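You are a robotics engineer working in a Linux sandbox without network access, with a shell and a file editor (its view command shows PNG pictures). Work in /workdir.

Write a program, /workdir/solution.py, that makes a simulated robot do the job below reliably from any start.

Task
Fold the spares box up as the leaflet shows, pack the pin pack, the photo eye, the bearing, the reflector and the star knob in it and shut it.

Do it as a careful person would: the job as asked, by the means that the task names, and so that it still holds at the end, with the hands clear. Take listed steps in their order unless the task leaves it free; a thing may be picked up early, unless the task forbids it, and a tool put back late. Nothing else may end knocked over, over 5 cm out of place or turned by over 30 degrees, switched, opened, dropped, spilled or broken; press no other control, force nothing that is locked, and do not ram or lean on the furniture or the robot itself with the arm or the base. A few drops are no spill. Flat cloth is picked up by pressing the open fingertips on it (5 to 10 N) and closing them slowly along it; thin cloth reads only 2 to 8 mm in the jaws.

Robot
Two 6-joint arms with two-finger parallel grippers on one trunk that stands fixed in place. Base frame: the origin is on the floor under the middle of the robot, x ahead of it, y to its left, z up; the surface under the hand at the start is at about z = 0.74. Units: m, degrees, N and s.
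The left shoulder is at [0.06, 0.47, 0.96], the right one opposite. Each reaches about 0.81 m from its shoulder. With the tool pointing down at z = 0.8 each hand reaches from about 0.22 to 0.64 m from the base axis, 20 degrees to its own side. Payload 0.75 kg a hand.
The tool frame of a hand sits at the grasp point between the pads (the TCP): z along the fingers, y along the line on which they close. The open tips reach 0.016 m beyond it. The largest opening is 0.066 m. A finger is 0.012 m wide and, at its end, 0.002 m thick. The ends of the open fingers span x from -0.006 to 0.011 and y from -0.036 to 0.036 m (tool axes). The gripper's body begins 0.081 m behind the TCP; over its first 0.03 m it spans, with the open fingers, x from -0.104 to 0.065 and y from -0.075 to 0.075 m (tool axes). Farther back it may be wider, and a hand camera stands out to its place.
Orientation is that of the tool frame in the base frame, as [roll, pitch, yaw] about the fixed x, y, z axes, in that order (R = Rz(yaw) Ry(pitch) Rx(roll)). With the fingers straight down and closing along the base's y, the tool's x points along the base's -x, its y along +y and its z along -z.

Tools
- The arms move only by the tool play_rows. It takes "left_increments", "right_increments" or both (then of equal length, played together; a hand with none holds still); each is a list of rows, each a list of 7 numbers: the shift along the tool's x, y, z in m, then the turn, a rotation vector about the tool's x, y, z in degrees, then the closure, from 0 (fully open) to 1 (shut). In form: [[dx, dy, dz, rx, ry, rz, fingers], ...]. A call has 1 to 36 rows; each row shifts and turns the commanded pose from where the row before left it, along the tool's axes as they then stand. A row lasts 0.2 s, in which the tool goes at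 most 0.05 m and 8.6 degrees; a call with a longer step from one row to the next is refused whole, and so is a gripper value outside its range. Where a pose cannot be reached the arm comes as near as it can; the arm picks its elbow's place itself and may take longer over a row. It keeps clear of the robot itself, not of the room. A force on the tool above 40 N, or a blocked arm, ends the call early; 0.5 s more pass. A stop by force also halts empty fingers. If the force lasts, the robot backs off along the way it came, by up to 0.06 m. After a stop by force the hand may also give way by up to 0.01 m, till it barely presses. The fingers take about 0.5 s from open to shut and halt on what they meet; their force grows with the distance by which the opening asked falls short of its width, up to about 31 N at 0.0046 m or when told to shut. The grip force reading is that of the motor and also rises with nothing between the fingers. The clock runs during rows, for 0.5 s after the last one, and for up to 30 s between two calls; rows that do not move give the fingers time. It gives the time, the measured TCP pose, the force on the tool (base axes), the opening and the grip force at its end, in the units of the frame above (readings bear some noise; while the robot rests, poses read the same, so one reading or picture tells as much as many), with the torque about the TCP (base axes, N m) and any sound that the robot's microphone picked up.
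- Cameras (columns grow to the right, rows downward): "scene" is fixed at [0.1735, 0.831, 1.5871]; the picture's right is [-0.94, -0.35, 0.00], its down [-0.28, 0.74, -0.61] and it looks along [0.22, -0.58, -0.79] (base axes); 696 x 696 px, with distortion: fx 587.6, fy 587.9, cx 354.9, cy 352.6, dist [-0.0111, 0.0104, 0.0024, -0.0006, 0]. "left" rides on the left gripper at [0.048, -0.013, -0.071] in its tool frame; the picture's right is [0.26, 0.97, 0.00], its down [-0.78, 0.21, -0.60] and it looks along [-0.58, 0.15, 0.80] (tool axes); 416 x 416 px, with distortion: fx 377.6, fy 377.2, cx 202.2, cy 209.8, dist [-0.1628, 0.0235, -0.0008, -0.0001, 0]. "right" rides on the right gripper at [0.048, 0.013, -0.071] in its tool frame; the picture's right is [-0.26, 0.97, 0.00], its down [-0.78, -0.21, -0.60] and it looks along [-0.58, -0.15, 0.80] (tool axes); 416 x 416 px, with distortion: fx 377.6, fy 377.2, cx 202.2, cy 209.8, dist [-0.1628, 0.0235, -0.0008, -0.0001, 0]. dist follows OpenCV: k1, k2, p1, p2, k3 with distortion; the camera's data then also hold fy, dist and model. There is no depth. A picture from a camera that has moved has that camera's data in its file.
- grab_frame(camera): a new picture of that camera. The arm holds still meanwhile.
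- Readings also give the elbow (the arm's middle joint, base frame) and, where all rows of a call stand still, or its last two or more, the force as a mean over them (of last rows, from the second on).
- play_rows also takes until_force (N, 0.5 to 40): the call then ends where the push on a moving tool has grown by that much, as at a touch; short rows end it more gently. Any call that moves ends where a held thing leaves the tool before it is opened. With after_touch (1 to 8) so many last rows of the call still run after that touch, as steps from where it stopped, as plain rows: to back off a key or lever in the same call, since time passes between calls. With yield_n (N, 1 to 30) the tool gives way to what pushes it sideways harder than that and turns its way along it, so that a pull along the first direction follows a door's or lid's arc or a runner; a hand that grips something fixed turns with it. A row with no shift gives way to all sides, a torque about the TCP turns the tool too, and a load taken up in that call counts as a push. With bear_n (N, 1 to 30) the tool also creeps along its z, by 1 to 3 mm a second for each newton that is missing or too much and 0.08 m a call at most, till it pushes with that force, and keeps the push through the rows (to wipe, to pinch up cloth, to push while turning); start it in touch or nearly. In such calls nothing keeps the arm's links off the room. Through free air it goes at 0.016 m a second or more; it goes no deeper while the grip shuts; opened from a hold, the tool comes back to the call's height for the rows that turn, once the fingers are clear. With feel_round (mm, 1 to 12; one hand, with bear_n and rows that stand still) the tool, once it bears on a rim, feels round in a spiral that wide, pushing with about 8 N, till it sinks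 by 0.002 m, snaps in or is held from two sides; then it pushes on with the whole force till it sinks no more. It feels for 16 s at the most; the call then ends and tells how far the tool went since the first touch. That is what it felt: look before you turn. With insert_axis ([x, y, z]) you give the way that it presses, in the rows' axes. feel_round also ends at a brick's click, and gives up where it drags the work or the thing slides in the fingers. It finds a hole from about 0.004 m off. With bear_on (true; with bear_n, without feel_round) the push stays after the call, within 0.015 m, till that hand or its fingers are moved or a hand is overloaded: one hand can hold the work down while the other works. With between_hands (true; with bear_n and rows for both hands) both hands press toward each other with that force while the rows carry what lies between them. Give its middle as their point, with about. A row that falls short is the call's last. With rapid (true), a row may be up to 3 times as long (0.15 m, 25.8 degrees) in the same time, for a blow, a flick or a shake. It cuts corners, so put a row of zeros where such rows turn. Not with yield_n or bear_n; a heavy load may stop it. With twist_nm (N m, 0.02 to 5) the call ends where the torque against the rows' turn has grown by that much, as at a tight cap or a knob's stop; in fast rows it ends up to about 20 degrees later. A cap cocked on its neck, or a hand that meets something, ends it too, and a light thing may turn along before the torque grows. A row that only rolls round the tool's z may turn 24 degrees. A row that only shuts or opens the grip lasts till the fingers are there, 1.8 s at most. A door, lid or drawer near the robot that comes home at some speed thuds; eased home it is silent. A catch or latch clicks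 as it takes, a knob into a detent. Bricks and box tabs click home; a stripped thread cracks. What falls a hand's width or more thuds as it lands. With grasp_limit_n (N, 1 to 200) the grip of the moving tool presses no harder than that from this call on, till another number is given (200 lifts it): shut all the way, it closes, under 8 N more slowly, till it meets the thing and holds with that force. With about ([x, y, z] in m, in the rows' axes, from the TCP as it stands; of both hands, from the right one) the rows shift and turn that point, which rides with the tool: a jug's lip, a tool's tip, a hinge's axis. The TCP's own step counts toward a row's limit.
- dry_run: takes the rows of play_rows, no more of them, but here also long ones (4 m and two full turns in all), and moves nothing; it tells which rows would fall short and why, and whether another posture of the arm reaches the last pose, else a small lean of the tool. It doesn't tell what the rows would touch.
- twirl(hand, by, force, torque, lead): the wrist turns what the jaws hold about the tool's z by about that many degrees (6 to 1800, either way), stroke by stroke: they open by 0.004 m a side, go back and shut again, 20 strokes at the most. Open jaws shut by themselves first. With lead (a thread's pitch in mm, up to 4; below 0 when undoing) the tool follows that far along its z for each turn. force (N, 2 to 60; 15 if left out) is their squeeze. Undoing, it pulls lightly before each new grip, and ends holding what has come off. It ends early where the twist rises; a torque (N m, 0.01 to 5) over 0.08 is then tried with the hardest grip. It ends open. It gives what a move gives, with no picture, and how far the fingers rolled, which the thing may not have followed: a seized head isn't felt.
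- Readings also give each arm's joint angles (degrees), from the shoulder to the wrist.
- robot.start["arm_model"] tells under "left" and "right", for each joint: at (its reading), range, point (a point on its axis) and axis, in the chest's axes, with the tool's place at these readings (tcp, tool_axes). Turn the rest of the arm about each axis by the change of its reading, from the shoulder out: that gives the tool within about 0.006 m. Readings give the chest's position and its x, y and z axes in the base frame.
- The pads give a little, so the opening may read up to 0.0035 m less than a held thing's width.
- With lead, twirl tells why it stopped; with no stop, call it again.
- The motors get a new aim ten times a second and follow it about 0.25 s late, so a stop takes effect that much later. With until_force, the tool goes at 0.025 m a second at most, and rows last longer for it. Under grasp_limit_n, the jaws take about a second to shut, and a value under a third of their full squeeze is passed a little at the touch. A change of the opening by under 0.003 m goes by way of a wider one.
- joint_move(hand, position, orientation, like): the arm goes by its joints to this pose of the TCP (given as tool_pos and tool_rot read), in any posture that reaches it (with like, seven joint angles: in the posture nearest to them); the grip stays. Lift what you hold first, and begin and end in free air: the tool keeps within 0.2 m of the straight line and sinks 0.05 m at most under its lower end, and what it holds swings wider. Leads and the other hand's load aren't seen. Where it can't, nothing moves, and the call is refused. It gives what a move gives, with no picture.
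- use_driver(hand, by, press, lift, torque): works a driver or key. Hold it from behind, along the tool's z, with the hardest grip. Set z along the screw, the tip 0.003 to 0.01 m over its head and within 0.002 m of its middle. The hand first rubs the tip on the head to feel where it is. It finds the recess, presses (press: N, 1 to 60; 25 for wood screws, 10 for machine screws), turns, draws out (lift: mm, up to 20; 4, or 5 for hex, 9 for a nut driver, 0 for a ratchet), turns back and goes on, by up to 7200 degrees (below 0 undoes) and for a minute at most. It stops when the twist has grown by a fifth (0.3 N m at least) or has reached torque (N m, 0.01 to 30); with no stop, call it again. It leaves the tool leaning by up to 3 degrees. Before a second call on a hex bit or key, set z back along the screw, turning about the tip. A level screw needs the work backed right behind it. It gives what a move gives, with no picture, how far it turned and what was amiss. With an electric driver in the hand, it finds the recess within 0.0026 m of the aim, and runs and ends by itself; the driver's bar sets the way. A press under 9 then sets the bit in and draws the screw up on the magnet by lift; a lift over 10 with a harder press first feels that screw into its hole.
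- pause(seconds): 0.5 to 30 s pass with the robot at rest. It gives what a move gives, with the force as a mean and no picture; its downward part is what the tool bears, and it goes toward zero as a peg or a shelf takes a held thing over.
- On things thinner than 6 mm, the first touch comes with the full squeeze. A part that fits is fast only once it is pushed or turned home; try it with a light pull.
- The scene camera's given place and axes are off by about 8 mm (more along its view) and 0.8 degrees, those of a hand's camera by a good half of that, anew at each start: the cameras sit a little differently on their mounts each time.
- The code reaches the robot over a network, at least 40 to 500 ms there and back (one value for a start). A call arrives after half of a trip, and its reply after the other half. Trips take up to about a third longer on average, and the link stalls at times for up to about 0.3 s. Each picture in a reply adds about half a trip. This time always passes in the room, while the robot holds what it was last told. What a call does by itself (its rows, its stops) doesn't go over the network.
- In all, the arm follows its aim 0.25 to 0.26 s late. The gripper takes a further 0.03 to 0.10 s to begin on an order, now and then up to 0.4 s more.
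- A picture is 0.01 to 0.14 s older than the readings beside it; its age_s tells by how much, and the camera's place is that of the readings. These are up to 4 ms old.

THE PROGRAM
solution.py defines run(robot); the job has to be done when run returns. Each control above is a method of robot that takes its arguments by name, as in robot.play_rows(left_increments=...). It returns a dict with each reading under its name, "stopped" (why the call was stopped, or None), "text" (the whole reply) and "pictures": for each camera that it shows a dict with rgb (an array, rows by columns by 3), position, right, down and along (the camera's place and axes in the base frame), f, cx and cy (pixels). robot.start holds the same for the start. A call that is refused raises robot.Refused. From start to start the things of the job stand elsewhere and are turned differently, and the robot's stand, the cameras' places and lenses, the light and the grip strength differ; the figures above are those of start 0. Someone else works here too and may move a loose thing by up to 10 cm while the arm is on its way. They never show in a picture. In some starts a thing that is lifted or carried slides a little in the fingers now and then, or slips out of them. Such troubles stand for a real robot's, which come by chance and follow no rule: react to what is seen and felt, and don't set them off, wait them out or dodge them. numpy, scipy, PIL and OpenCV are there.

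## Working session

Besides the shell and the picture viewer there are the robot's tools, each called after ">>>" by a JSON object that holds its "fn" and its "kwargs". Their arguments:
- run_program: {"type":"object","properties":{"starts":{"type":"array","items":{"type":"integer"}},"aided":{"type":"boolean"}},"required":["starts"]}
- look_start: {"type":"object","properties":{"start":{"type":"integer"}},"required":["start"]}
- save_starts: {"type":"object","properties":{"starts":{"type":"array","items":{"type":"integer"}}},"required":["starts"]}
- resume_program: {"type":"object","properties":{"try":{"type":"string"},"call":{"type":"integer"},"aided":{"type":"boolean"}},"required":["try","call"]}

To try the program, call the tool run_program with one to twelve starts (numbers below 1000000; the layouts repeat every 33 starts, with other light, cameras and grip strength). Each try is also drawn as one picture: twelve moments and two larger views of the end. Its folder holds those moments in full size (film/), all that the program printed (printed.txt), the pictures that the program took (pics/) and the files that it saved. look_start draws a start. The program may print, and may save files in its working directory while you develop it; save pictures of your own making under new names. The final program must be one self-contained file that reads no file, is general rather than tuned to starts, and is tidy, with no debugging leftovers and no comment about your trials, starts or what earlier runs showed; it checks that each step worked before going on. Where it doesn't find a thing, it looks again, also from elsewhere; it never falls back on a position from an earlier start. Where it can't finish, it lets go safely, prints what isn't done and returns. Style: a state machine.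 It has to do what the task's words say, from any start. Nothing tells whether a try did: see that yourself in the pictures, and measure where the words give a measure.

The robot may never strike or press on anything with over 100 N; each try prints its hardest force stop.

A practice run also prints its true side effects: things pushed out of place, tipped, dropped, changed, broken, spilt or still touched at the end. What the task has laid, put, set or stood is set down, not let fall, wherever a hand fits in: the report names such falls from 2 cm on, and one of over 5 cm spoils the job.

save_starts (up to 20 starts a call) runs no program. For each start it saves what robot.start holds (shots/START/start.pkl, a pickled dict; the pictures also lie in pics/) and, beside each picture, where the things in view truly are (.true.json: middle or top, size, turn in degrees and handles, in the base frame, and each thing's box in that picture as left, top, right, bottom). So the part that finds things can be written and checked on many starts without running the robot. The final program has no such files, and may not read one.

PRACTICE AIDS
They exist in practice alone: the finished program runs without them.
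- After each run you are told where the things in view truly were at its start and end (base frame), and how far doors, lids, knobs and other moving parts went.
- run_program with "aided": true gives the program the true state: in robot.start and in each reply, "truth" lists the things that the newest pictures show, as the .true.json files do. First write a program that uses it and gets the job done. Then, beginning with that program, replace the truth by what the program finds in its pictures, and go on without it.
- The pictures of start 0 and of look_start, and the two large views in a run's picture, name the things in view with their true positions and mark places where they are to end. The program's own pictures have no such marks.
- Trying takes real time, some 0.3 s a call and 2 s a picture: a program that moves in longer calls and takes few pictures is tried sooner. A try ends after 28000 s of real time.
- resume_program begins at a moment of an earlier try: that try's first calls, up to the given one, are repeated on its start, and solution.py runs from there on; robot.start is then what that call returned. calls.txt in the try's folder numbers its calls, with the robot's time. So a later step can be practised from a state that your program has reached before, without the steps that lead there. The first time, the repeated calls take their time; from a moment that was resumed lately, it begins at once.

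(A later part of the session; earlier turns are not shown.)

```bash
cd /workdir; grep -n "" runs/085_start104/log.txt | sed -n '/crease_lid/,$p' | cut -c1-200 | head -90; sed -n '/def lift_lid/,$p' lib/k_folder.py
```

```text
98:#311 t=773 [892s cpu 53] crease_lid
99: #311 work wing- 0 along0 pitch0 at [389.5   5.2] 2
100:  #314 look l 97/50 err[ 3.3 -2.2] -0.1 back ear+=98(101) 
101:  #316 look l 61/15 err[ 4.  -1.5] 0.2 back ear+=98(101) 
102:  #328 look l+s 322/63 err[ 3.2 -4.1] -0.1  ->wing-=10
103: #328 work wing- 10 along0 pitch0 at [392.8   5.1] 2
104:  #330 look l 59/26 err[ 3.7 -2.2] 0.1  
105:  #338 look l+s 326/67 err[ 3.  -4.7] -0.4  ->wing-=43
106: #338 work wing- 43 along0 pitch0 at [403.    0.7] -1
107:  #340 look l 88/16 err[ 3.6 -3.1] -0.4  
108:  #347 look l+s 255/31 err[ 4.3 -4.4] -0.1  ->wing-=72
109: #347 work wing- 72 along0 pitch0 at [403.7   0.4] -1
110:  #349 look l 84/34 err[ 4.3 -3. ] -0.3  
111:  #358 look l+s 344/37 err[ 4.2 -4.6] -0.0 wing-=86(98) ->wing-=86
112: #358 work wing- 86 along0 pitch0 at [405.8  -0.4] -1
113:  #360 look l 110/6 err[ 5.  -4.3] 0.4 wing-=87(98) 
114:  #369 look l+s 337/42 err[ 4.5 -4.4] -0.1 wing-=87(101) ->wing-=87
115: #369 work wing- 87 along0 pitch0 at [407.5  -0.6] -1
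116:  #371 look l 96/11 err[ 5.3 -4.6] 0.3 wing-=88(101) 
117:  #380 look l+s 310/40 err[ 4.  -4.5] -0.6 wing-=86(101) ->wing-=86
118: #380 work wing+ 0 along0 pitch0 at [410.   -1.5] 0
119:  #382 look l 81/9 err[ 2.9 -3.6] -0.8 wing-=86(101) 
120:  #384 look l 51/5 err[ 2.7 -2.7] -0.7 wing-=86(101) 
121:  #399 look l+s 272/46 err[ 3.4 -4.3] -0.2 wing-=86(100) ->wing+=11
122: #399 work wing+ 10 along0 pitch0 at [405.6  -1.7] 0
123:  #401 look l 55/4 err[ 2.6 -3. ] -0.1 wing-=86(100) 
124:  #409 look l+s 260/44 err[ 3.5 -4. ] -0.0 wing-=86(100) ->wing+=52
125: #409 work wing+ 52 along0 pitch0 at [403.5  -2. ] 0
126:  #411 look l 68/25 err[ 3.1 -2.6] 0.2 wing-=86(100) 
127:  #420 look l+s 265/53 err[ 4.5 -4.2] -0.6 wing+=91(98) wing-=86(100) ->wing+=91
128: #420 work flap 0 along0 pitch0 at [396.5  -0.8] 1
129:  #422 look l 72/6 err[ 6.  -4.3] -0.3 wing+=93(98) wing-=86(100) 
130:  #424 look l 61/3 err[ 6.1 -3.9] -0.3 wing+=94(98) wing-=86(100) 
131:  #438 look l+s 104/20 err[ 5.2 -4.8] -0.2 wing+=94(98) wing-=87(100) ->flap=10
132: #438 work flap 10 along0 pitch0 at [395.8  -3.2] 0
133:  #440 look l 48/2 err[ 5.4 -4. ] -0.3 wing+=94(98) wing-=87(100) 
134:  #448 look l+s 76/20 err[ 7.4 -5.4] 0.6 flap=50(54) wing+=95(98) wing-=88(100) ->flap=50
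135:#448 t=1050 [1191s cpu 72] raise_back
136:  #452 look r+s 452/79 err[ 3.9 -3.6] -0.2  
137: #454 lift_lid
138:  #457 look l 14/5 err[ 4.2 -3.6] -0.4 flap=50(54) 
139:  #462 look l+s 72/4 err[ 3.8 -4. ] -0.1  ->back=6 ->lid=2
140: #462 lift_lid
141:  #464 poor fit 23/29
142:  #465 look l+s 146/65 err[ 4.2 -3.8] -0.1 flap=47(51) 
143:#467 raising the back wall: the flap is not in the fingers
144:#467 t=1106 [1251s cpu 75] recover
145:  #475 look s 373/61 err[ 4.  -3.2] -0.1  
146:#475 t=1129 [1274s cpu 77] raise_back
147:  #478 look r+s 433/73 err[ 4.  -2.9] -0.1  
148: #480 lift_lid
149:  #483 look l 39/21 err[ 3.5 -3.7] -0.3 flap=47(54) 
150:#485 raising the back wall: the flap is not in the fingers
151:#485 t=1157 [1305s cpu 79] recover
152:  #493 look s 372/56 err[ 3.3 -3.1] -0.0  
153:#493 t=1180 [1330s cpu 81] raise_back
154:  #496 look r+s 427/72 err[ 3.4 -3. ] -0.0  
155: #498 lift_lid
156:  #501 poor fit 31/22
157:  #501 look l 31/22 err[ 3.6 -3.8] -0.2 flap=47(54) 
158:#503 raising the back wall: the flap is not in the fingers
159:#503 t=1207 [1366s cpu 82] recover
160:  #511 look s 380/53 err[ 3.3 -3.4] -0.1  
161:#511 t=1230 [1396s cpu 84] raise_back
162:  #514 look r+s 432/71 err[ 3.4 -3.3] -0.1  
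163: #516 lift_lid
164:  #519 look l 35/20 err[ 3.7 -4.2] -0.3 flap=47(54) 
165:#521 raising the back wall: the flap is not in the fingers
166:#521 t=1257 [1437s cpu 84] recover
167:  #529 look s 379/56 err[ 3.2 -3.2] -0.2  
168:#529 t=1280 [1466s cpu 86] raise_back
169:  #532 look r+s 433/71 err[ 3.2 -2.9] -0.2  
170: #534 lift_lid
171:  #537 look l 37/21 err[ 3.4 -3.8] -0.3 flap=47(54) 
172:#539 raising the back wall: the flap is not in the fingers
173:#539 t=1308 [1504s cpu 87] recover
174:  #547 look s 378/52 err[ 3.9 -4. ] -0.2  
175:#547 t=1331 [1530s cpu 89] raise_back
176:  #550 look r+s 434/72 err[ 4.  -3.9] -0.2  
177: #552 lift_lid
178:  #555 look l 35/19 err[ 4.3 -4.1] -0.4 flap=47(54) 
179:#557 raising the back wall: the flap is not in the fingers
180:#557 t=1359 [1566s cpu 91] recover
181:  #565 look s 382/51 err[ 3.8 -3.7] -0.2  
182:#565 t=1382 [1592s cpu 93] raise_back
183:  #568 look r+s 435/71 err[ 3.8 -3.6] -0.2  
184: #570 lift_lid
185:  #573 look l 36/20 err[ 2.9 -3.4] -0.4 flap=47(54) 
186:   MSG#575 stopped in row 1 (left hand): the force on the tool passed its limit at 47 N (the readings are from after the stop); the commanded
187:#575 raising the back wall: stopped in row 1 (left hand): the force on the tool passed its limit at 47 N (the readi
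    def lift_lid(self):
        """The left hand pinches the flap and lifts the lid by it, so that a finger can get under the lid afterwards."""
        def way(angle, out=22):
            box, flap = self.box, max(self.box.fold['flap'], 42)
            return to(box.but({'back': 0.65 * angle, 'lid': 0.35 * angle, 'flap': flap}).on('flap', 0, 272.5 + out),
                      box.R @ tool(0, 90 - angle - flap, -90))
        self.travel('left', *way(0, 72)[:2], 44)
        self.look('left')
        self.move(left=[to(*way(0, 60)[:2], 34), way(0)], stride=10, free=True)
        self.move(left=[to(gap=0), to(), to()], grip=200)
        if not 0.7 < self.arm['left'].opening < 6:
            raise Trouble('the flap is not in the fingers')
        path = [way(a) for a in (*np.linspace(0, 55, 10), 44, 33, 22)] + [to(gap=34), to(), to(), way(22, 75), to(gap=WIDEST)]
        self.doubt(('back', 'lid'), (13, 0), (25, 0), (0, 0), (37, 2), (10, 12), (0, 15))
        self.move(left=path, stride=15, free=True)
        self.look('left', 'scene')

    def push_up(self):
        """The left hand slides under the lid and pushes the back wall upright for a moment."""
        box, start = self.box, max(20, self.box.fold['back'] + self.box.fold['lid'] - 10)
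        path = [profile(box, on_outside('lid', np.interp(t, [30, 90], [120, 50]), np.interp(t, [20, 65], [22, 0]),
                                        back=0.85 * t, lid=0.15 * t), -50, 0) for t in np.linspace(start, 107, 12)]
        self.travel('left', box.at(0, 315, 50), path[0][1], 0)
        self.move(left=[to(box.at(0, 305, 10)), to(box.at(0, 255, 12))], stride=12, free=True)
        self.doubt(('back', 'lid'), (44, 3), (56, 3), (30, 3), (15, 2), (40, 18), (25, 25))
        self.move(left=path, stride=15)
        self.wait(5)
        self.move(left=path[:1:-1] + [to(path[2][0] + box.R @ vec(0, 110, 10))], free=True)
        self.rest('left')
        self.look('scene', 'right')

    def lean_lid(self):
        """With the right hand as a stop before the box, the left one leans the lid over and stays astride its crease."""
        box = self.box

        def way(t):
            back = min(0.85 * t, 90)
            tip = on_outside('lid', np.interp(t, [40, 95], [120, 57]), np.interp(t, [20, 65], [22, 0]), back=back, lid=t - back)
            return profile(self.box, tip, -np.interp(t, [105, 140], [50, 42]), np.interp(t, [80, 110], [0, 64]), -1,
                           np.interp(t, [60, 105], [0, 6]) * vec(-sin(t), cos(t)))
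        self.rest('left')
        self.travel('right', box.at(0, -105, 90), box.R @ tool(0, 40, 90), WIDEST)
        self.look('right', 'scene', shift=4)
        self.move(right=[to(gap=0), to()] + [profile(self.box, (y, 36), 40, 0) for y in (-95, -82)], stride=10, free=True, grip=200)
        self.travel('left', way(35)[0] + box.R @ vec(0, 85, 0), way(35)[1], 0)
        self.doubt(('back', 'lid'), (90, 52), (90, 38), (90, 66), (103, 25), (75, 45), (55, 25), (45, 5))
        self.move(left=[way(t) for t in np.linspace(35, 142, 16)], stride=15)
        self.insist('left', 1.5, 12, 2)

    def tuck(self):
        """The right hand takes lid and flap between its fingers, bends the flap under and leads it in behind the front wall."""
        def astride(front, rear, push=None):
            span = np.subtract(rear, front)
            return profile(self.box, front, bearing(span), np.linalg.norm(span), -1, push, -15)

        def way(lid, flap, push=None, off=0):
            front = on_outside('flap', 27, off, back=90, lid=lid, flap=flap)
            return astride(front, on_outside('lid', np.clip(50 - front[0], 112, 136), off, back=90, lid=lid), push)

        def low(y, z, lid, push=None):
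            return astride((y, z), on_outside('lid', 112, back=90, lid=lid), push)
        over = way(56, self.box.fold['flap'])
        self.move(right=[to(self.box.at(0, -125, 45)), to(self.box.at(0, -125, 175), over[1], 50), to(over[0] + 55 * Z)], free=True)
        self.look('right', 'scene', enough=0.35)
        flap = self.box.fold['flap']
        self.doubt(('back', 'lid', 'flap'), (88, 93, 86), (88, 75, 70), (90, 60, 55), (90, 55, 25),
                   (85, 60, 0), (70, 50, 55), (50, 45, 55), (45, 30, 50))
        self.move(right=[way(56, flap, off=10)] + [way(lid, flap, (0, -2)) for lid in (56, 62, 68)], stride=8)
        self.insist('right', 1.5, 6, 1)
        self.move(left=[to(push=-1.5 * self.box.R[:, 1]), to()])
        self.move(right=[way(68, flap + t * (112 - flap), (4 * t, -3)) for t in np.linspace(0, 1, 8)], stride=5)
        self.insist('right', 2, 9, 1)
        self.move(right=[way(73, 108), low(-64.5, 55, 77.5), low(-67, 55, 80)], stride=4)
        self.move(right=[low(-78, 56, 84, (0, -4)), to(), to()], stride=4)
        self.move(right=[low(-90, 52, 91, (0, -8)), to(), to()], stride=4)
        self.wait(10)
        self.move(right=[to(push=0), to(self.arm['right'].p + 70 * Z)], stride=10, free=True)
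        self.move(left=[to(push=0), to(self.arm['left'].p + self.box.R @ vec(0, 50, 50))], stride=10, free=True)
```

```bash
cd /workdir; cat tmp/show.py tmp/calls.py; python tmp/calls.py 085_start104 454 468 left; python tmp/show.py 085_start104:457,461,462,464,465,483,501,573
```

```text
"""show.py RUN:n,n,n ..."""
exec(open('/workdir/tmp/lg.py').read())
ims=[]
for a in sys.argv[1:]:
    run,ns=a.split(':'); L=log(run)
    for n in ns.split(','):
        e=min(L,key=lambda e:abs(e['n']-int(n))); ims.append(label(cv2.resize(crop(e),(416,416),interpolation=cv2.INTER_CUBIC),f"{run[-7:]} #{e['n']}"))
sheet(ims,cols=min(4,len(ims)))
"""calls.py RUN from to : per call the commanded and true tip in box axes"""
exec(open('/workdir/tmp/lg.py').read())
run,a,b=sys.argv[1],int(sys.argv[2]),int(sys.argv[3])
for c in pickle.load(open(f'/workdir/runs/{run}/calls.pkl','rb')):
    if not a<=c['n']<=b: continue
    bp,bR=c['box']; r=c['r']
    hands=[h for h in HANDS if h+'_increments' in c['kw']] 
    if len(sys.argv)>4: hands=list(HANDS) if sys.argv[4]=='b' else [sys.argv[4]]
    print(f"#{c['n']} t={r['time']:.0f} {c['who'][1]}",(r['stopped'] or '')[:40],'CLICK'*r['text'].count('click'),end=' ')
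    for h in hands:
        p,R=forward(h,inverse(h,*read_pose(r,h))+c['off'][h]); cp,cR,gap,push=c['cmd'][h]
        print(h[0],len(c['kw'].get(h+'_increments',[])),'cmd',(cp-bp)@bR,'is',(p-bp)@bR,'rot',rotvec(R@cR.T)@bR,f"gap {gap:.0f}/{r[h+'_opening']*1000:.1f} sq{r[h+'_finger_force']:.0f}",'push',push@bR,'F',np.array(r[h+'_contact_force'])@bR,'T',np.round(np.array(r[h+'_wrist_torque'])@bR*10),end=' | ')
    print()
#454 t=1071 hold   l 0 cmd [-402.6  730.1  223.8] is [-402.8  728.5  223.2] rot [-0.1 -0.2 -0. ] gap 66/65.5 sq0 push [0. 0. 0.] F [ 0.4  4.6 -0.4] T [0. 1. 1.] | 
#455 t=1081 travel   l 36 cmd [ -0.1 319.  133.6] is [ -1.9 318.2 135.2] rot [ 0.2 -0.2 -0.3] gap 44/43.5 sq0 push [0. 0. 0.] F [ 2.2 -0.7  3.5] T [ 0.  1. -0.] | 
#456 t=1082 travel   l 2 cmd [  0.  319.1  56.3] is [ -1.5 318.7  57.3] rot [ 0.2 -0.5 -0.7] gap 44/43.5 sq0 push [0. 0. 0.] F [ 1.9 -0.8  3.2] T [-0.  1. -1.] | 
#458 t=1084 lift_lid   l 6 cmd [ -0.  286.8  18.3] is [  2.1 289.5  18.2] rot [0.4 0.2 0.7] gap 34/33.4 sq0 push [0. 0. 0.] F [-5.2  2.2  4.1] T [-0.  1. -0.] | 
#459 t=1086 lift_lid   l 3 cmd [  2.1 289.5  18.2] is [  3.2 287.3  19.7] rot [-0.5 -0.1 -0.3] gap 0/1.9 sq29 push [0. 0. 0.] F [-4.8  2.6  6.3] T [-1.  0.  2.] | 
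#460 t=1095 lift_lid   l 36 cmd [ -0.  284.  139.4] is [ -1.  284.9 136.8] rot [-0.3  0.3 -0.2] gap 66/65.8 sq0 push [0. 0. 0.] F [-0.8  0.  -6. ] T [-1. -1.  0.] | 
#463 t=1101 travel   l 11 cmd [ -0.  320.9  54.8] is [  0.1 321.1  58.3] rot [-0.  -0.4 -0.1] gap 44/43.9 sq0 push [0. 0. 0.] F [ 2.  -1.1  4.2] T [-0.  1. -0.] | 
#466 t=1105 lift_lid   l 6 cmd [  0.  287.4  17.7] is [  1.9 290.3  17.1] rot [0.1 0.2 0.5] gap 34/33.8 sq0 push [0. 0. 0.] F [-6.5  5.3  5.5] T [-1.  1. -1.] | 
#467 t=1106 lift_lid   l 3 cmd [  1.9 290.3  17.1] is [  1.6 285.8  17. ] rot [-0.1 -0.1 -0.2] gap 0/0.0 sq23 push [0. 0. 0.] F [-4.6  0.7  4.5] T [-0.  1. -0.] | 
#468 t=1109 withdraw   l 0 cmd [  1.9 290.3  17.1] is [  2.  285.7  17.1] rot [-0.1 -0.2 -0.2] gap 0/0.0 sq22 push [0. 0. 0.] F [-3.8  2.   3.7] T [-0.  1. -0.] | 
```

View /workdir/tmp/m.png

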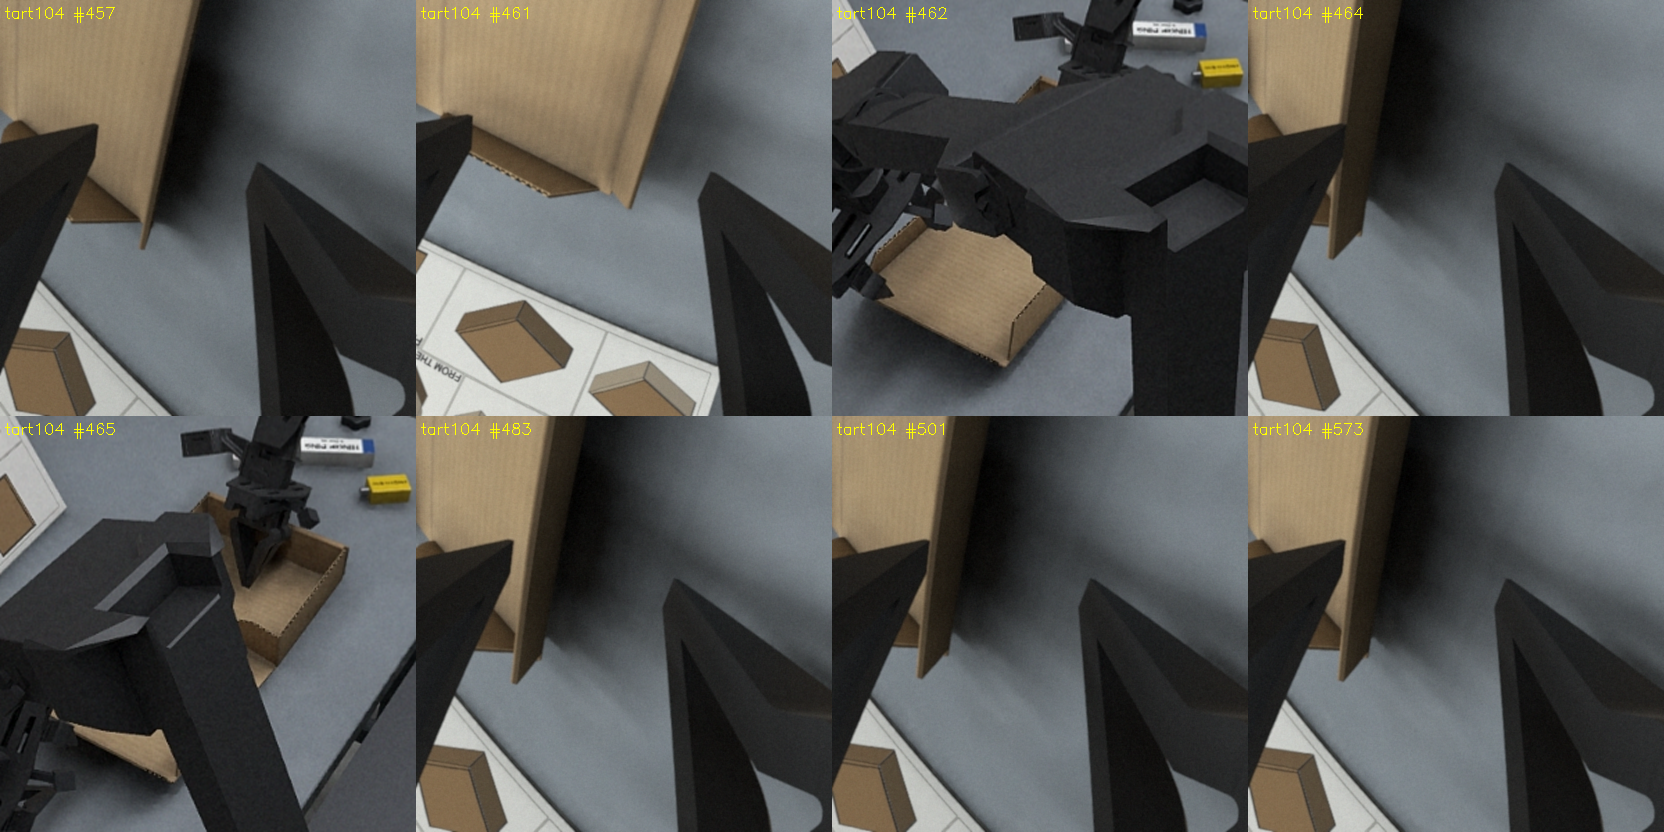

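```bash
cd /workdir; grep -n "" runs/085_start218/log.txt | sed -n '/\] pack/,$p' | cut -c1-220 | head -120; grep -h -A1 "lift_lid" runs/08[25]_*/log.txt >/dev/null; grep -h -o "\->back=[0-9-]* ->lid=[0-9-]*$" runs/08[25]_*/log.txt | sort | uniq -c | sort -k2 -V | awk '{printf "%s %s %s; ",$1,$2,$3}'
```

```text
181:#574 t=1096 [1418s cpu 90] pack
182: #574 stow pin pack [ 498. -380.] right [11.6 15.   0. ] 90 15
183: #574 take pin pack [ 498. -380.] right [11.6 15.   0. ]
184:   spot pin pack r True [ 496.7 -381.3] err [8.3 4.3] -1 z11 tilt0
185:  #583 look r+s 168/43 err[3.6 1.1] 0.3 wing-=89(99) 
186:#584 TEST DROP pin pack 62
187:#587 packing the parts: test slip
188:#587 t=1118 [1445s cpu 91] recover
189:   spot pin pack r True [316.7 -10.7] err [ 3.3 -0.3] -2 z14 tilt0
190:  #593 look s 198/32 err[3.8 1.5] 0.4 lid=1(4) flap=45(50) wing-=89(99) 
191:#593 t=1128 [1459s cpu 93] pack
192: #593 stow photo eye [ 447.7 -298.4] right [287.  15.   0.] 90 15
193: #593 take photo eye [ 447.7 -298.4] right [287.  15.   0.]
194:   spot photo eye r True [ 449.1 -297.3] err [ 7.9 -1.7] 0 z10 tilt0
195:  #602 look r+s 129/51 err[3.9 1.6] 0.4  
196:  #609 look r 85/53 err[4.1 2.1] -0.5  
197:   spot photo eye r True [369.7 -28.3] err [5.3 8.3] -1 z13 tilt0
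198: #609 stow bearing [ 382.7 -338.7] right [52.1 15.   0. ] 90 15
199: #609 take bearing [ 382.7 -338.7] right [52.1 15.   0. ]
200:   spot bearing r True [ 383.3 -340. ] err [6.7 3. ]  z8 tilt0
201:  #618 look r+s 141/73 err[4.2 1.5] 0.3  
202:  #625 look r 102/30 err[4.6 1.5] -0.0  
203:   spot bearing r True [420.8 -30.1] err [6.2 4.1]  z11 tilt0
204: #625 carry from [377.4  -5.5] 6 to [388.   2.]
205:  #628 look l 74/26 err[ 2.  -0.3] 0.3  
206:  #634 look l+s 134/80 err[3.9 0. ] 0.5  
207: #634 stow reflector [ 358.5 -254.1] right [36. 15.  0.] 90 21
208: #634 take reflector [ 358.5 -254.1] right [36. 15.  0.]
209:   spot reflector r True [ 359.9 -252.4] err [6.1 1.4] -1 z8 tilt0
210:  #644 look r+s 119/83 err[4.3 0.7] 0.5  
211:  #651 look r 87/27 err[3.6 2. ] -0.7  
212:   spot reflector r True [427.8  29.9] err [6.2 4.1] 0 z11 tilt0
213: #651 stow star knob [564.4 -60.5] right [69.1 24.   0. ] 90 21
214: #651 take star knob [564.4 -60.5] right [69.1 24.   0. ]
215:   spot star knob r True [563.6 -63.3] err [5.4 5.3]  z12 tilt0
216:  #660 look r+s 132/92 err[2.3 1.7] -0.3  
217:  #667 poor fit 73/58
218:  #667 look r 73/58 err[3.  2.8] -0.8  
219:   spot star knob r True [386.4  37.7] err [4.6 3.3]  z15 tilt0
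220:still dropped: ['pin pack'] [array([-59.,  -2.]), array([ -7., -23.]), array([ 41., -29.]), array([39., 30.]), array([-3., 39.])]
221:#667 t=1246 [1609s cpu 99] shut
222: #667 lean_lid
223:  #670 look r+s 196/93 err[2.7 2.6] -0.5  
224:   insist left [ 0.1  4.6 -6.5] [ 4.2 -5.8 -9.6]
225: #675 tuck
226:  #678 look r+s 109/5 err[ 5.7 -3.4] 0.0 back=96(91) lid=41(46) back ear+=99(110) back ear-=98(110) wing-=94(99) ->back=96 ->lid=41
227:   MSG#679 stopped in row 12 (right hand): the held thing left the tool; the commanded pose is now the measured one
228:   insist right [0.8 2.7 5.5] [-3.1 -3.1  4.1]
229:   insist right [-4.7  9.2  6.1] [ 0.7  8.8 -1.7]
230:  #695 look r+s 230/73 err[4.8 3.2] -0.2 lid=41(53) flap=50(12) wing-=94(98) ->back=58 ->lid=41 ->flap=50
231:  WRONG flap 50->12
232: #695 lean_lid
233:  #698 look r+s 179/55 err[4.3 3.9] -0.2 flap=50(12) wing-=94(98) 
234:  WRONG flap 50->12
235:   insist left [-12.8   5.5 -25.2] [  2.4  -5.1 -10.6]
236: #703 tuck
237:  #706 poor fit 27/93
238:#706 shutting the lid: the box is not as it was
239:#706 t=1346 [1780s cpu 103] recover
240:  #713 poor fit 86/81
241:  #713 look s 120/55 err[ 6.  -0.6] -0.0 back=58(53) lid=47(55) flap=55(-14) wing-=94(99) ->back=58 ->lid=47
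242:  WRONG flap 55->-14
243:#713 t=1364 [1812s cpu 105] shut
244: #713 carry from [420.   -0.4] -2 to [388.   2.]
245:  #716 poor fit 17/98
246:  #717 poor fit 28/125
247:#717 shutting the lid: the box is not as it was
248:#717 t=1378 [1831s cpu 108] recover
249:  #722 poor fit 37/250
250:  #722 poor fit 62/232
251:  #722 look s 123/73 err[5.6 1.6] 0.0 back=57(53) lid=50(55) flap=56(-13) wing-=94(98) 
252:  WRONG flap 56->-13
253:#722 t=1392 [1848s cpu 108] shut
254: #722 carry from [418.4 -17.6] -7 to [388.   2.]
255:  #724 poor fit 7/17
256:  #725 poor fit 11/25
257:#725 shutting the lid: the box is not as it was
258:#725 t=1398 [1859s cpu 111] recover
259:  #729 poor fit 30/240
260:  #729 poor fit 63/249
261:  #729 look s 136/83 err[5.5 3. ] 0.5 lid=51(55) flap=57(-13) 
262:  WRONG flap 57->-13
263:#729 t=1406 [1871s cpu 111] shut
264: #729 carry from [417.5 -22. ] -9 to [388.   2.]
265:  #731 poor fit 6/21
266:  #732 poor fit 9/30
267:#732 shutting the lid: the box is not as it was
268:#732 t=1414 [1883s cpu 114] recover
269:  #736 look s 133/63 err[4.9 2.6] 0.1 flap=57(-13) 
270:  WRONG flap 57->-13
271:#736 t=1422 [1894s cpu 114] shut
272: #736 carry from [416.1 -27.6] -10 to [388.   2.]
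273:  #738 poor fit 11/10
274:  #738 look l 11/10 err[ 5.6 -1.5] 0.0 lid=53(67) flap=57(-13) 
275:  WRONG flap 57->-13
276:#740 shutting the lid: the side of the box is not in the fingers
277:#740 t=1433 [1911s cpu 116] recover
278:  #744 poor fit 101/147
279:  #744 poor fit 92/133
280:  #744 poor fit 112/194
281:  #744 look s 134/76 err[ 5.8 -1.1] -0.0 flap=66(-13) wing-=102(98) 
282:  WRONG flap 66->-13
283:#744 Not done: shutting the lid.
284:END #744 t=1441 real 1922s cpu 117s shut {'survey': 1, 'calibrate': 2, 'make_room': 1, 'fold_sides': 17, 'clear_stand': 4, 'fold_front_ears': 6, 'lift_front': 2, 'roll_front': 2, 'fold_back_ears': 3, 'crease_lid': 14
1 ->back=6 ->lid=2; 1 ->back=6 ->lid=3; 1 ->back=8 ->lid=2; 1 ->back=9 ->lid=0; 3 ->back=9 ->lid=1; 1 ->back=9 ->lid=-0; 1 ->back=9 ->lid=-1; 1 ->back=10 ->lid=-1; 1 ->back=10 ->lid=-2; 1 ->back=11 ->lid=1; 1 ->back=11 ->lid=-1; 1 ->back=11 ->lid=-2; 1 ->back=11 ->lid=-3; 1 ->back=11 ->lid=-4; 2 ->back=12 ->lid=-2; 3 ->back=12 ->lid=-3; 1 ->back=12 ->lid=-4; 1 ->back=13 ->lid=-3; 1 ->back=14 ->lid=-2; 1 ->back=14 ->lid=-4; 1 ->back=41 ->lid=3; 2 ->back=42 ->lid=6; 1 ->back=43 ->lid=1; 1 ->back=43 ->lid=4; 1 ->back=43 ->lid=5; 1 ->back=44 ->lid=0; 1 ->back=44 ->lid=2; 3 ->back=44 ->lid=4; 1 ->back=45 ->lid=0; 1 ->back=45 ->lid=2; 2 ->back=45 ->lid=3; 1 ->back=45 ->lid=4; 2 ->back=46 ->lid=2; 1 ->back=46 ->lid=-1; 1 ->back=47 ->lid=1; 2 ->back=47 ->lid=2; 1 ->back=49 ->lid=-3; 1 ->back=58 ->lid=47; 1 ->back=85 ->lid=57; 1 ->back=85 ->lid=58; 1 ->back=86 ->lid=56; 1 ->back=86 ->lid=57; 1 ->back=86 ->lid=58; 1 ->back=86 ->lid=59; 1 ->back=87 ->lid=52; 3 ->back=88 ->lid=54; 1 ->back=88 ->lid=55; 2 ->back=89 ->lid=54; 1 ->back=89 ->lid=57; 2 ->back=90 ->lid=48; 1 ->back=90 ->lid=51; 1 ->back=90 ->lid=52; 1 ->back=90 ->lid=53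; 1 ->back=90 ->lid=54; 1 ->back=91 ->lid=53; 1 ->back=92 ->lid=46; 1 ->back=96 ->lid=41; 
```

```bash
cd /workdir; python tmp/calls.py 085_start218 668 694 b | cut -c1-330; python tmp/show.py 085_start218:667,669,670,677,678,694,695,713; grep -h "insist" runs/08[25]_*/log.txt | grep -B0 "insist left" | head -30
```

```text
#668 t=1250 travel   l 0 cmd [-262.9  223.4  222.6] is [-264.1  225.7  221.7] rot [ 0.1 -0.1 -0.1] gap 66/65.9 sq0 push [0. 0. 0.] F [ 1.5 -1.1  0.2] T [ 0. -0. -0.] | r 15 cmd [  -0. -105.   90.] is [  -0.6 -104.3   89.9] rot [ 0.1 -0.1 -0.3] gap 66/65.9 sq0 push [0. 0. 0.] F [ 5.   3.8 -4.8] T [ 0. -1. -0.] | 
#671 t=1253 lean_lid   l 0 cmd [-264.5  221.6  222.8] is [-265.8  223.9  221.9] rot [ 0.1 -0.1 -0.1] gap 66/65.9 sq0 push [0. 0. 0.] F [ 0.2 -1.  -0. ] T [ 0.  0. -1.] | r 10 cmd [ -0. -82.  36.] is [  1.4 -80.5  38.6] rot [ 0.2 -0.4  0.3] gap 0/0.0 sq20 push [0. 0. 0.] F [-6.  -6.7  3.5] T [ 1. -0.  1.] | 
#672 t=1259 travel   l 23 cmd [ -0.4 310.6  79.5] is [  1.  312.4  80.6] rot [ 0.3 -0.   0. ] gap 0/0.0 sq19 push [0. 0. 0.] F [1.3 0.2 3.3] T [-0.  1. -1.] | r 0 cmd [  1.4 -80.5  38.6] is [  1.8 -79.6  38.4] rot [-0. -0. -0.] gap 0/0.0 sq20 push [0. 0. 0.] F [-4.4 -4.3  1.5] T [-0. -0.  0.] | 
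#673 t=1265 lean_lid   l 27 cmd [ 0.  58.8 61.4] is [-3.6 56.1 68.1] rot [-0.9  0.4 -0.4] gap 64/64.3 sq0 push [-0.  -3.7 -4.7] F [-7.3 10.8 14.2] T [ 2.  3. -1.] | r 0 cmd [  1.4 -80.5  38.6] is [  2.6 -79.9  38.3] rot [-0.1 -0.1 -0. ] gap 0/0.0 sq19 push [0. 0. 0.] F [-1.6 -3.8  2.6] T [1. 0. 1.] | 
#674 t=1266 insist   l 3 cmd [ 0.  58.8 61.4] is [-2.2 55.2 68. ] rot [-0.7  0.1 -0.2] gap 64/64.0 sq0 push [ 3.7 -6.6 -9.3] F [-8.9 11.6 16. ] T [ 2.  4. -1.] | r 0 cmd [  1.4 -80.5  38.6] is [  3.3 -80.6  38.1] rot [-0.1 -0.1 -0.1] gap 0/0.0 sq20 push [0. 0. 0.] F [-2.3 -4.2  2.1] T [0. 0. 1.] | 
#675 t=1267 insist   l 2 cmd [ 0.  58.8 61.4] is [-0.1 54.2 67.8] rot [-1.  -0.2  0.1] gap 64/63.7 sq0 push [ 4.2 -5.8 -9.6] F [-6.2  8.4 17. ] T [ 4.  5. -1.] | r 0 cmd [  1.4 -80.5  38.6] is [  4.4 -81.4  38.2] rot [-0.1 -0.2 -0.2] gap 0/0.0 sq20 push [0. 0. 0.] F [-1.9 -5.   3. ] T [0. 0. 1.] | 
#676 t=1271 tuck   l 0 cmd [ 0.  58.8 61.4] is [ 0.8 53.7 67.9] rot [-1.1 -0.3  0.4] gap 64/63.2 sq0 push [ 4.2 -5.8 -9.6] F [-5.1  5.6 15.3] T [ 1.  3. -1.] | r 15 cmd [ -0.1 -45.6 175.3] is [ -2.  -45.9 175.4] rot [ 0.1  0.6 -0. ] gap 50/50.0 sq0 push [0. 0. 0.] F [ -6.6 -13.   -0.8] T [-0. -1.  1.] | 
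#679 t=1275 tuck stopped in row 12 (right hand): the held  l 0 cmd [-3.5 54.7 61.4] is [-1.1 49.1 68.3] rot [-1.2 -0.5  0.5] gap 64/63.7 sq0 push [ 4.3 -5.8 -9.6] F [-0.1 -0.6  1.8] T [1. 0. 0.] | r 12 cmd [ -0.  -63.7  94.5] is [  3.2 -65.8  94.2] rot [-2.2  0.2 -0.6] gap 40/39.7 sq0 push [ 0. -0. -2.] F [-5.9 -6.6  1.6] T [1. 
#680 t=1276 tuck   l 0 cmd [-3.5 54.7 61.4] is [-1.1 49.1 68.4] rot [-1.2 -0.5  0.5] gap 64/64.0 sq0 push [ 4.3 -5.8 -9.6] F [-0.1  0.9  0.9] T [ 0.  1. -0.] | r 1 cmd [ -0.  -63.7  94.5] is [  1.5 -65.7  87.1] rot [-1.   0.4 -0.2] gap 40/39.7 sq1 push [ 0. -0. -2.] F [ 5.7  7.4 -0.8] T [-1.  0. -1.] | 
#681 t=1277 insist   l 0 cmd [-3.5 54.7 61.4] is [-1.1 49.1 68.5] rot [-1.2 -0.5  0.5] gap 64/64.3 sq0 push [ 4.3 -5.8 -9.6] F [0.5 0.2 0.2] T [-0.  1.  0.] | r 3 cmd [ -0.  -63.7  94.5] is [ -0.8 -66.4  88.9] rot [-0.8  0.8 -0.1] gap 40/39.7 sq0 push [-3.1 -3.1  4.1] F [ 2.7  1.4 -4.2] T [ 0. -1.  0.] | 
#682 t=1279 tuck   l 4 cmd [-3.5 54.7 61.4] is [-2.5 48.8 69.4] rot [-1.4 -0.2  0.3] gap 64/64.5 sq0 push [ 0.  -1.5  0. ] F [-0.1  2.3 -4.8] T [-0. -1.  1.] | r 0 cmd [ -0.  -63.7  94.5] is [ -0.9 -66.3  89.3] rot [-0.8  0.8 -0.1] gap 40/39.7 sq0 push [-3.1 -3.1  4.1] F [ 0.9  0.1 -3.1] T [-0. -1.  0.] | 
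#683 t=1281 tuck   l 0 cmd [-3.5 54.7 61.4] is [ 4.6 54.7 70.1] rot [-1.2 -0.5  0.9] gap 64/65.3 sq3 push [ 0.  -1.5  0. ] F [ 1.4  6.5 -1.6] T [3. 1. 1.] | r 10 cmd [ -0.  -42.2  82.5] is [  4.3 -53.   75.5] rot [-1.6  0.5 -0.2] gap 39/41.6 sq5 push [-0.  4. -3.] F [ -6.  -16.4   7.3] T [-6.  1.  1.] | 
#684 t=1282 insist   l 0 cmd [-3.5 54.7 61.4] is [ 5.5 55.8 70. ] rot [-1.1 -0.6  0.9] gap 64/65.6 sq3 push [ 0.  -1.5  0. ] F [ 1.9  8.2 -0.5] T [4. 0. 1.] | r 3 cmd [ -0.  -42.2  82.5] is [  4.7 -51.5  76.4] rot [-1.3  0.4  0.1] gap 39/42.1 sq6 push [ 0.7  8.8 -1.7] F [ -3.9 -16.5   2.1] T [-6.  1.  1.] | 
#685 t=1285 tuck   l 0 cmd [-3.5 54.7 61.4] is [10.9 60.6 70.2] rot [-1.1 -0.7  1.6] gap 64/65.3 sq2 push [ 0.  -1.5  0. ] F [2.5 7.1 0.2] T [ 4. -0. -1.] | r 8 cmd [  0.  -49.   61.2] is [  9.1 -49.3  67.8] rot [ 1.1 -0.9 -0.4] gap 38/41.0 sq4 push [ 0.7  8.8 -1.7] F [ -3.1 -16.5   4.9] T [-2. -1.  1.] | 
#686 t=1286 tuck   l 0 cmd [-3.5 54.7 61.4] is [-2.7 47.3 72.3] rot [-1.5 -0.5  0.1] gap 64/64.5 sq0 push [ 0.  -1.5  0. ] F [-0.1  1.2 -2.8] T [ 1. -1. -0.] | r 5 cmd [ -0.  -55.1  57.8] is [ -1.3 -52.8  53.5] rot [-0.   0.3  0.4] gap 46/46.4 sq1 push [ 0. -0. -4.] F [-4.9 -5.4  4.6] T [2. 0. 0.] | 
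#687 t=1288 tuck   l 0 cmd [-3.5 54.7 61.4] is [-2.6 47.1 72.6] rot [-1.5 -0.6  0.1] gap 64/64.5 sq0 push [ 0.  -1.5  0. ] F [ 0.3  1.1 -2.4] T [ 1. -1. -0.] | r 5 cmd [ -0.  -61.5  49. ] is [ -1.2 -55.8  52.8] rot [ 0.8 -0.1  0.4] gap 57/57.2 sq0 push [ 0. -0. -8.] F [-3.3 -4.  14.8] T [4. 1. 1.] | 
#688 t=1298 tuck   l 0 cmd [-3.5 54.7 61.4] is [-2.4 45.5 74.4] rot [-1.7 -0.7 -0. ] gap 64/64.5 sq0 push [ 0.  -1.5  0. ] F [ 0.5  1.  -1.9] T [ 0. -1. -0.] | r 0 cmd [ -0.  -61.5  49. ] is [ -1.1 -55.7  52.8] rot [ 0.8 -0.2  0.5] gap 57/57.0 sq0 push [ 0. -0. -8.] F [-2.4 -3.  15.1] T [4. 1. 1.] | 
#689 t=1301 tuck   l 0 cmd [-3.5 54.7 61.4] is [-2.4 45.2 74.9] rot [-1.8 -0.7 -0. ] gap 64/64.3 sq0 push [ 0.  -1.5  0. ] F [ 0.  -0.9 -0.5] T [ 1. -1. -0.] | r 9 cmd [ -0.1 -61.6 119. ] is [ -3.5 -59.6 113.4] rot [-0.2  0.3  0.5] gap 57/57.2 sq0 push [0. 0. 0.] F [ 1.1  1.1 -5.1] T [ 1. -1. -1.] | 
#690 t=1303 tuck   l 9 cmd [ -3.5 104.7 111.4] is [ -1.  101.1 125.6] rot [-1.9 -0.8  0.3] gap 64/64.5 sq0 push [0. 0. 0.] F [ 6.  -4.9 -4.3] T [-0. -1.  0.] | r 0 cmd [ -3.5 -59.6 113.4] is [ -2.9 -58.5 115.3] rot [ 0.2 -0.1 -0.1] gap 57/57.2 sq0 push [0. 0. 0.] F [-0.1  1.2 -4. ] T [ 0. -1. -1.] | 
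#691 t=1308 travel   l 21 cmd [-266.5  216.1  224.9] is [-267.3  215.   225.3] rot [0.1 0.  0.3] gap 66/64.5 sq0 push [0. 0. 0.] F [ 2.6 -6.4  2. ] T [ 0.  1. -1.] | r 0 cmd [ -3.5 -59.6 113.4] is [ -2.4 -58.  117.1] rot [ 0.4 -0.2 -0. ] gap 57/57.2 sq0 push [0. 0. 0.] F [ 0.5  1.8 -3.8] T [ 1. -0. -1.] | 
#692 t=1316 shut   l 0 cmd [-267.3  215.   225.3] is [-267.6  215.7  224.8] rot [-0.  -0.  -0.1] gap 66/64.5 sq0 push [0. 0. 0.] F [ 2.3 -4.6 -0. ] T [ 1.  1. -0.] | r 0 cmd [ -3.5 -59.6 113.4] is [ -1.7 -57.4 119.3] rot [ 0.6 -0.3 -0.1] gap 57/57.2 sq0 push [0. 0. 0.] F [ 1.3  3.  -2.5] T [ 0. -1. -1.] | 
#693 t=1320 travel   l 0 cmd [-267.3  215.   225.3] is [-267.7  215.9  224.8] rot [-0.  -0.  -0.1] gap 66/64.5 sq0 push [0. 0. 0.] F [ 1.7 -4.   0.2] T [ 0.  0. -0.] | r 15 cmd [ -47.  -151.7  125.7] is [ -44.3 -151.1  126.9] rot [-0.1 -0.1 -0.4] gap 66/65.9 sq0 push [0. 0. 0.] F [ 6.6  7.7 -2.6] T [ 0. -1. -1.] | 
   insist left [ 2.4  3.7 -6.4] [ 4.6 -6.  -9.3]
--
   insist left [0.4 1.2 1.2] [ 5.7 -9.1 -5.3]
--
   insist left [2.2 1.2 2.8] [0.1 0.4 2.6]
--
   insist left [3.9 1.7 0.9] [ 3.9 -5.4 -5.9]
--
   insist left [2.4 2.2 1.5] [ 1.7 -2.3 -2.4]
--
   insist left [2.8 1.4 0.7] [ 3.1 -3.2 -4.9]
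--
   insist left [3.5 2.7 1.4] [ 0.9 -0.4 -3.5]
--
   insist left [ 3.1  5.8 -6.9] [ 4.7 -5.2 -9.8]
--
   insist left [ 3.   3.9 -3.7] [ 4.6 -5.8 -9.5]
--
   insist left [0.6 1.4 1. ] [ 5.5 -6.6 -4.9]
--
   insist left [1.7 1.5 2.2] [ 1.9 -2.  -1.4]
--
   insist left [2.4 0.8 2.1] [ 3.1 -5.2 -5.2]
--
   insist left [3.  1.9 2.7] [-0.1  1.   1.3]
--
   insist left [-1.2  0.1  0.6] [ 5.  -5.8 -4.7]
--
   insist left [1.8 0.5 1. ] [-5.7  8.   6.8]
--
```

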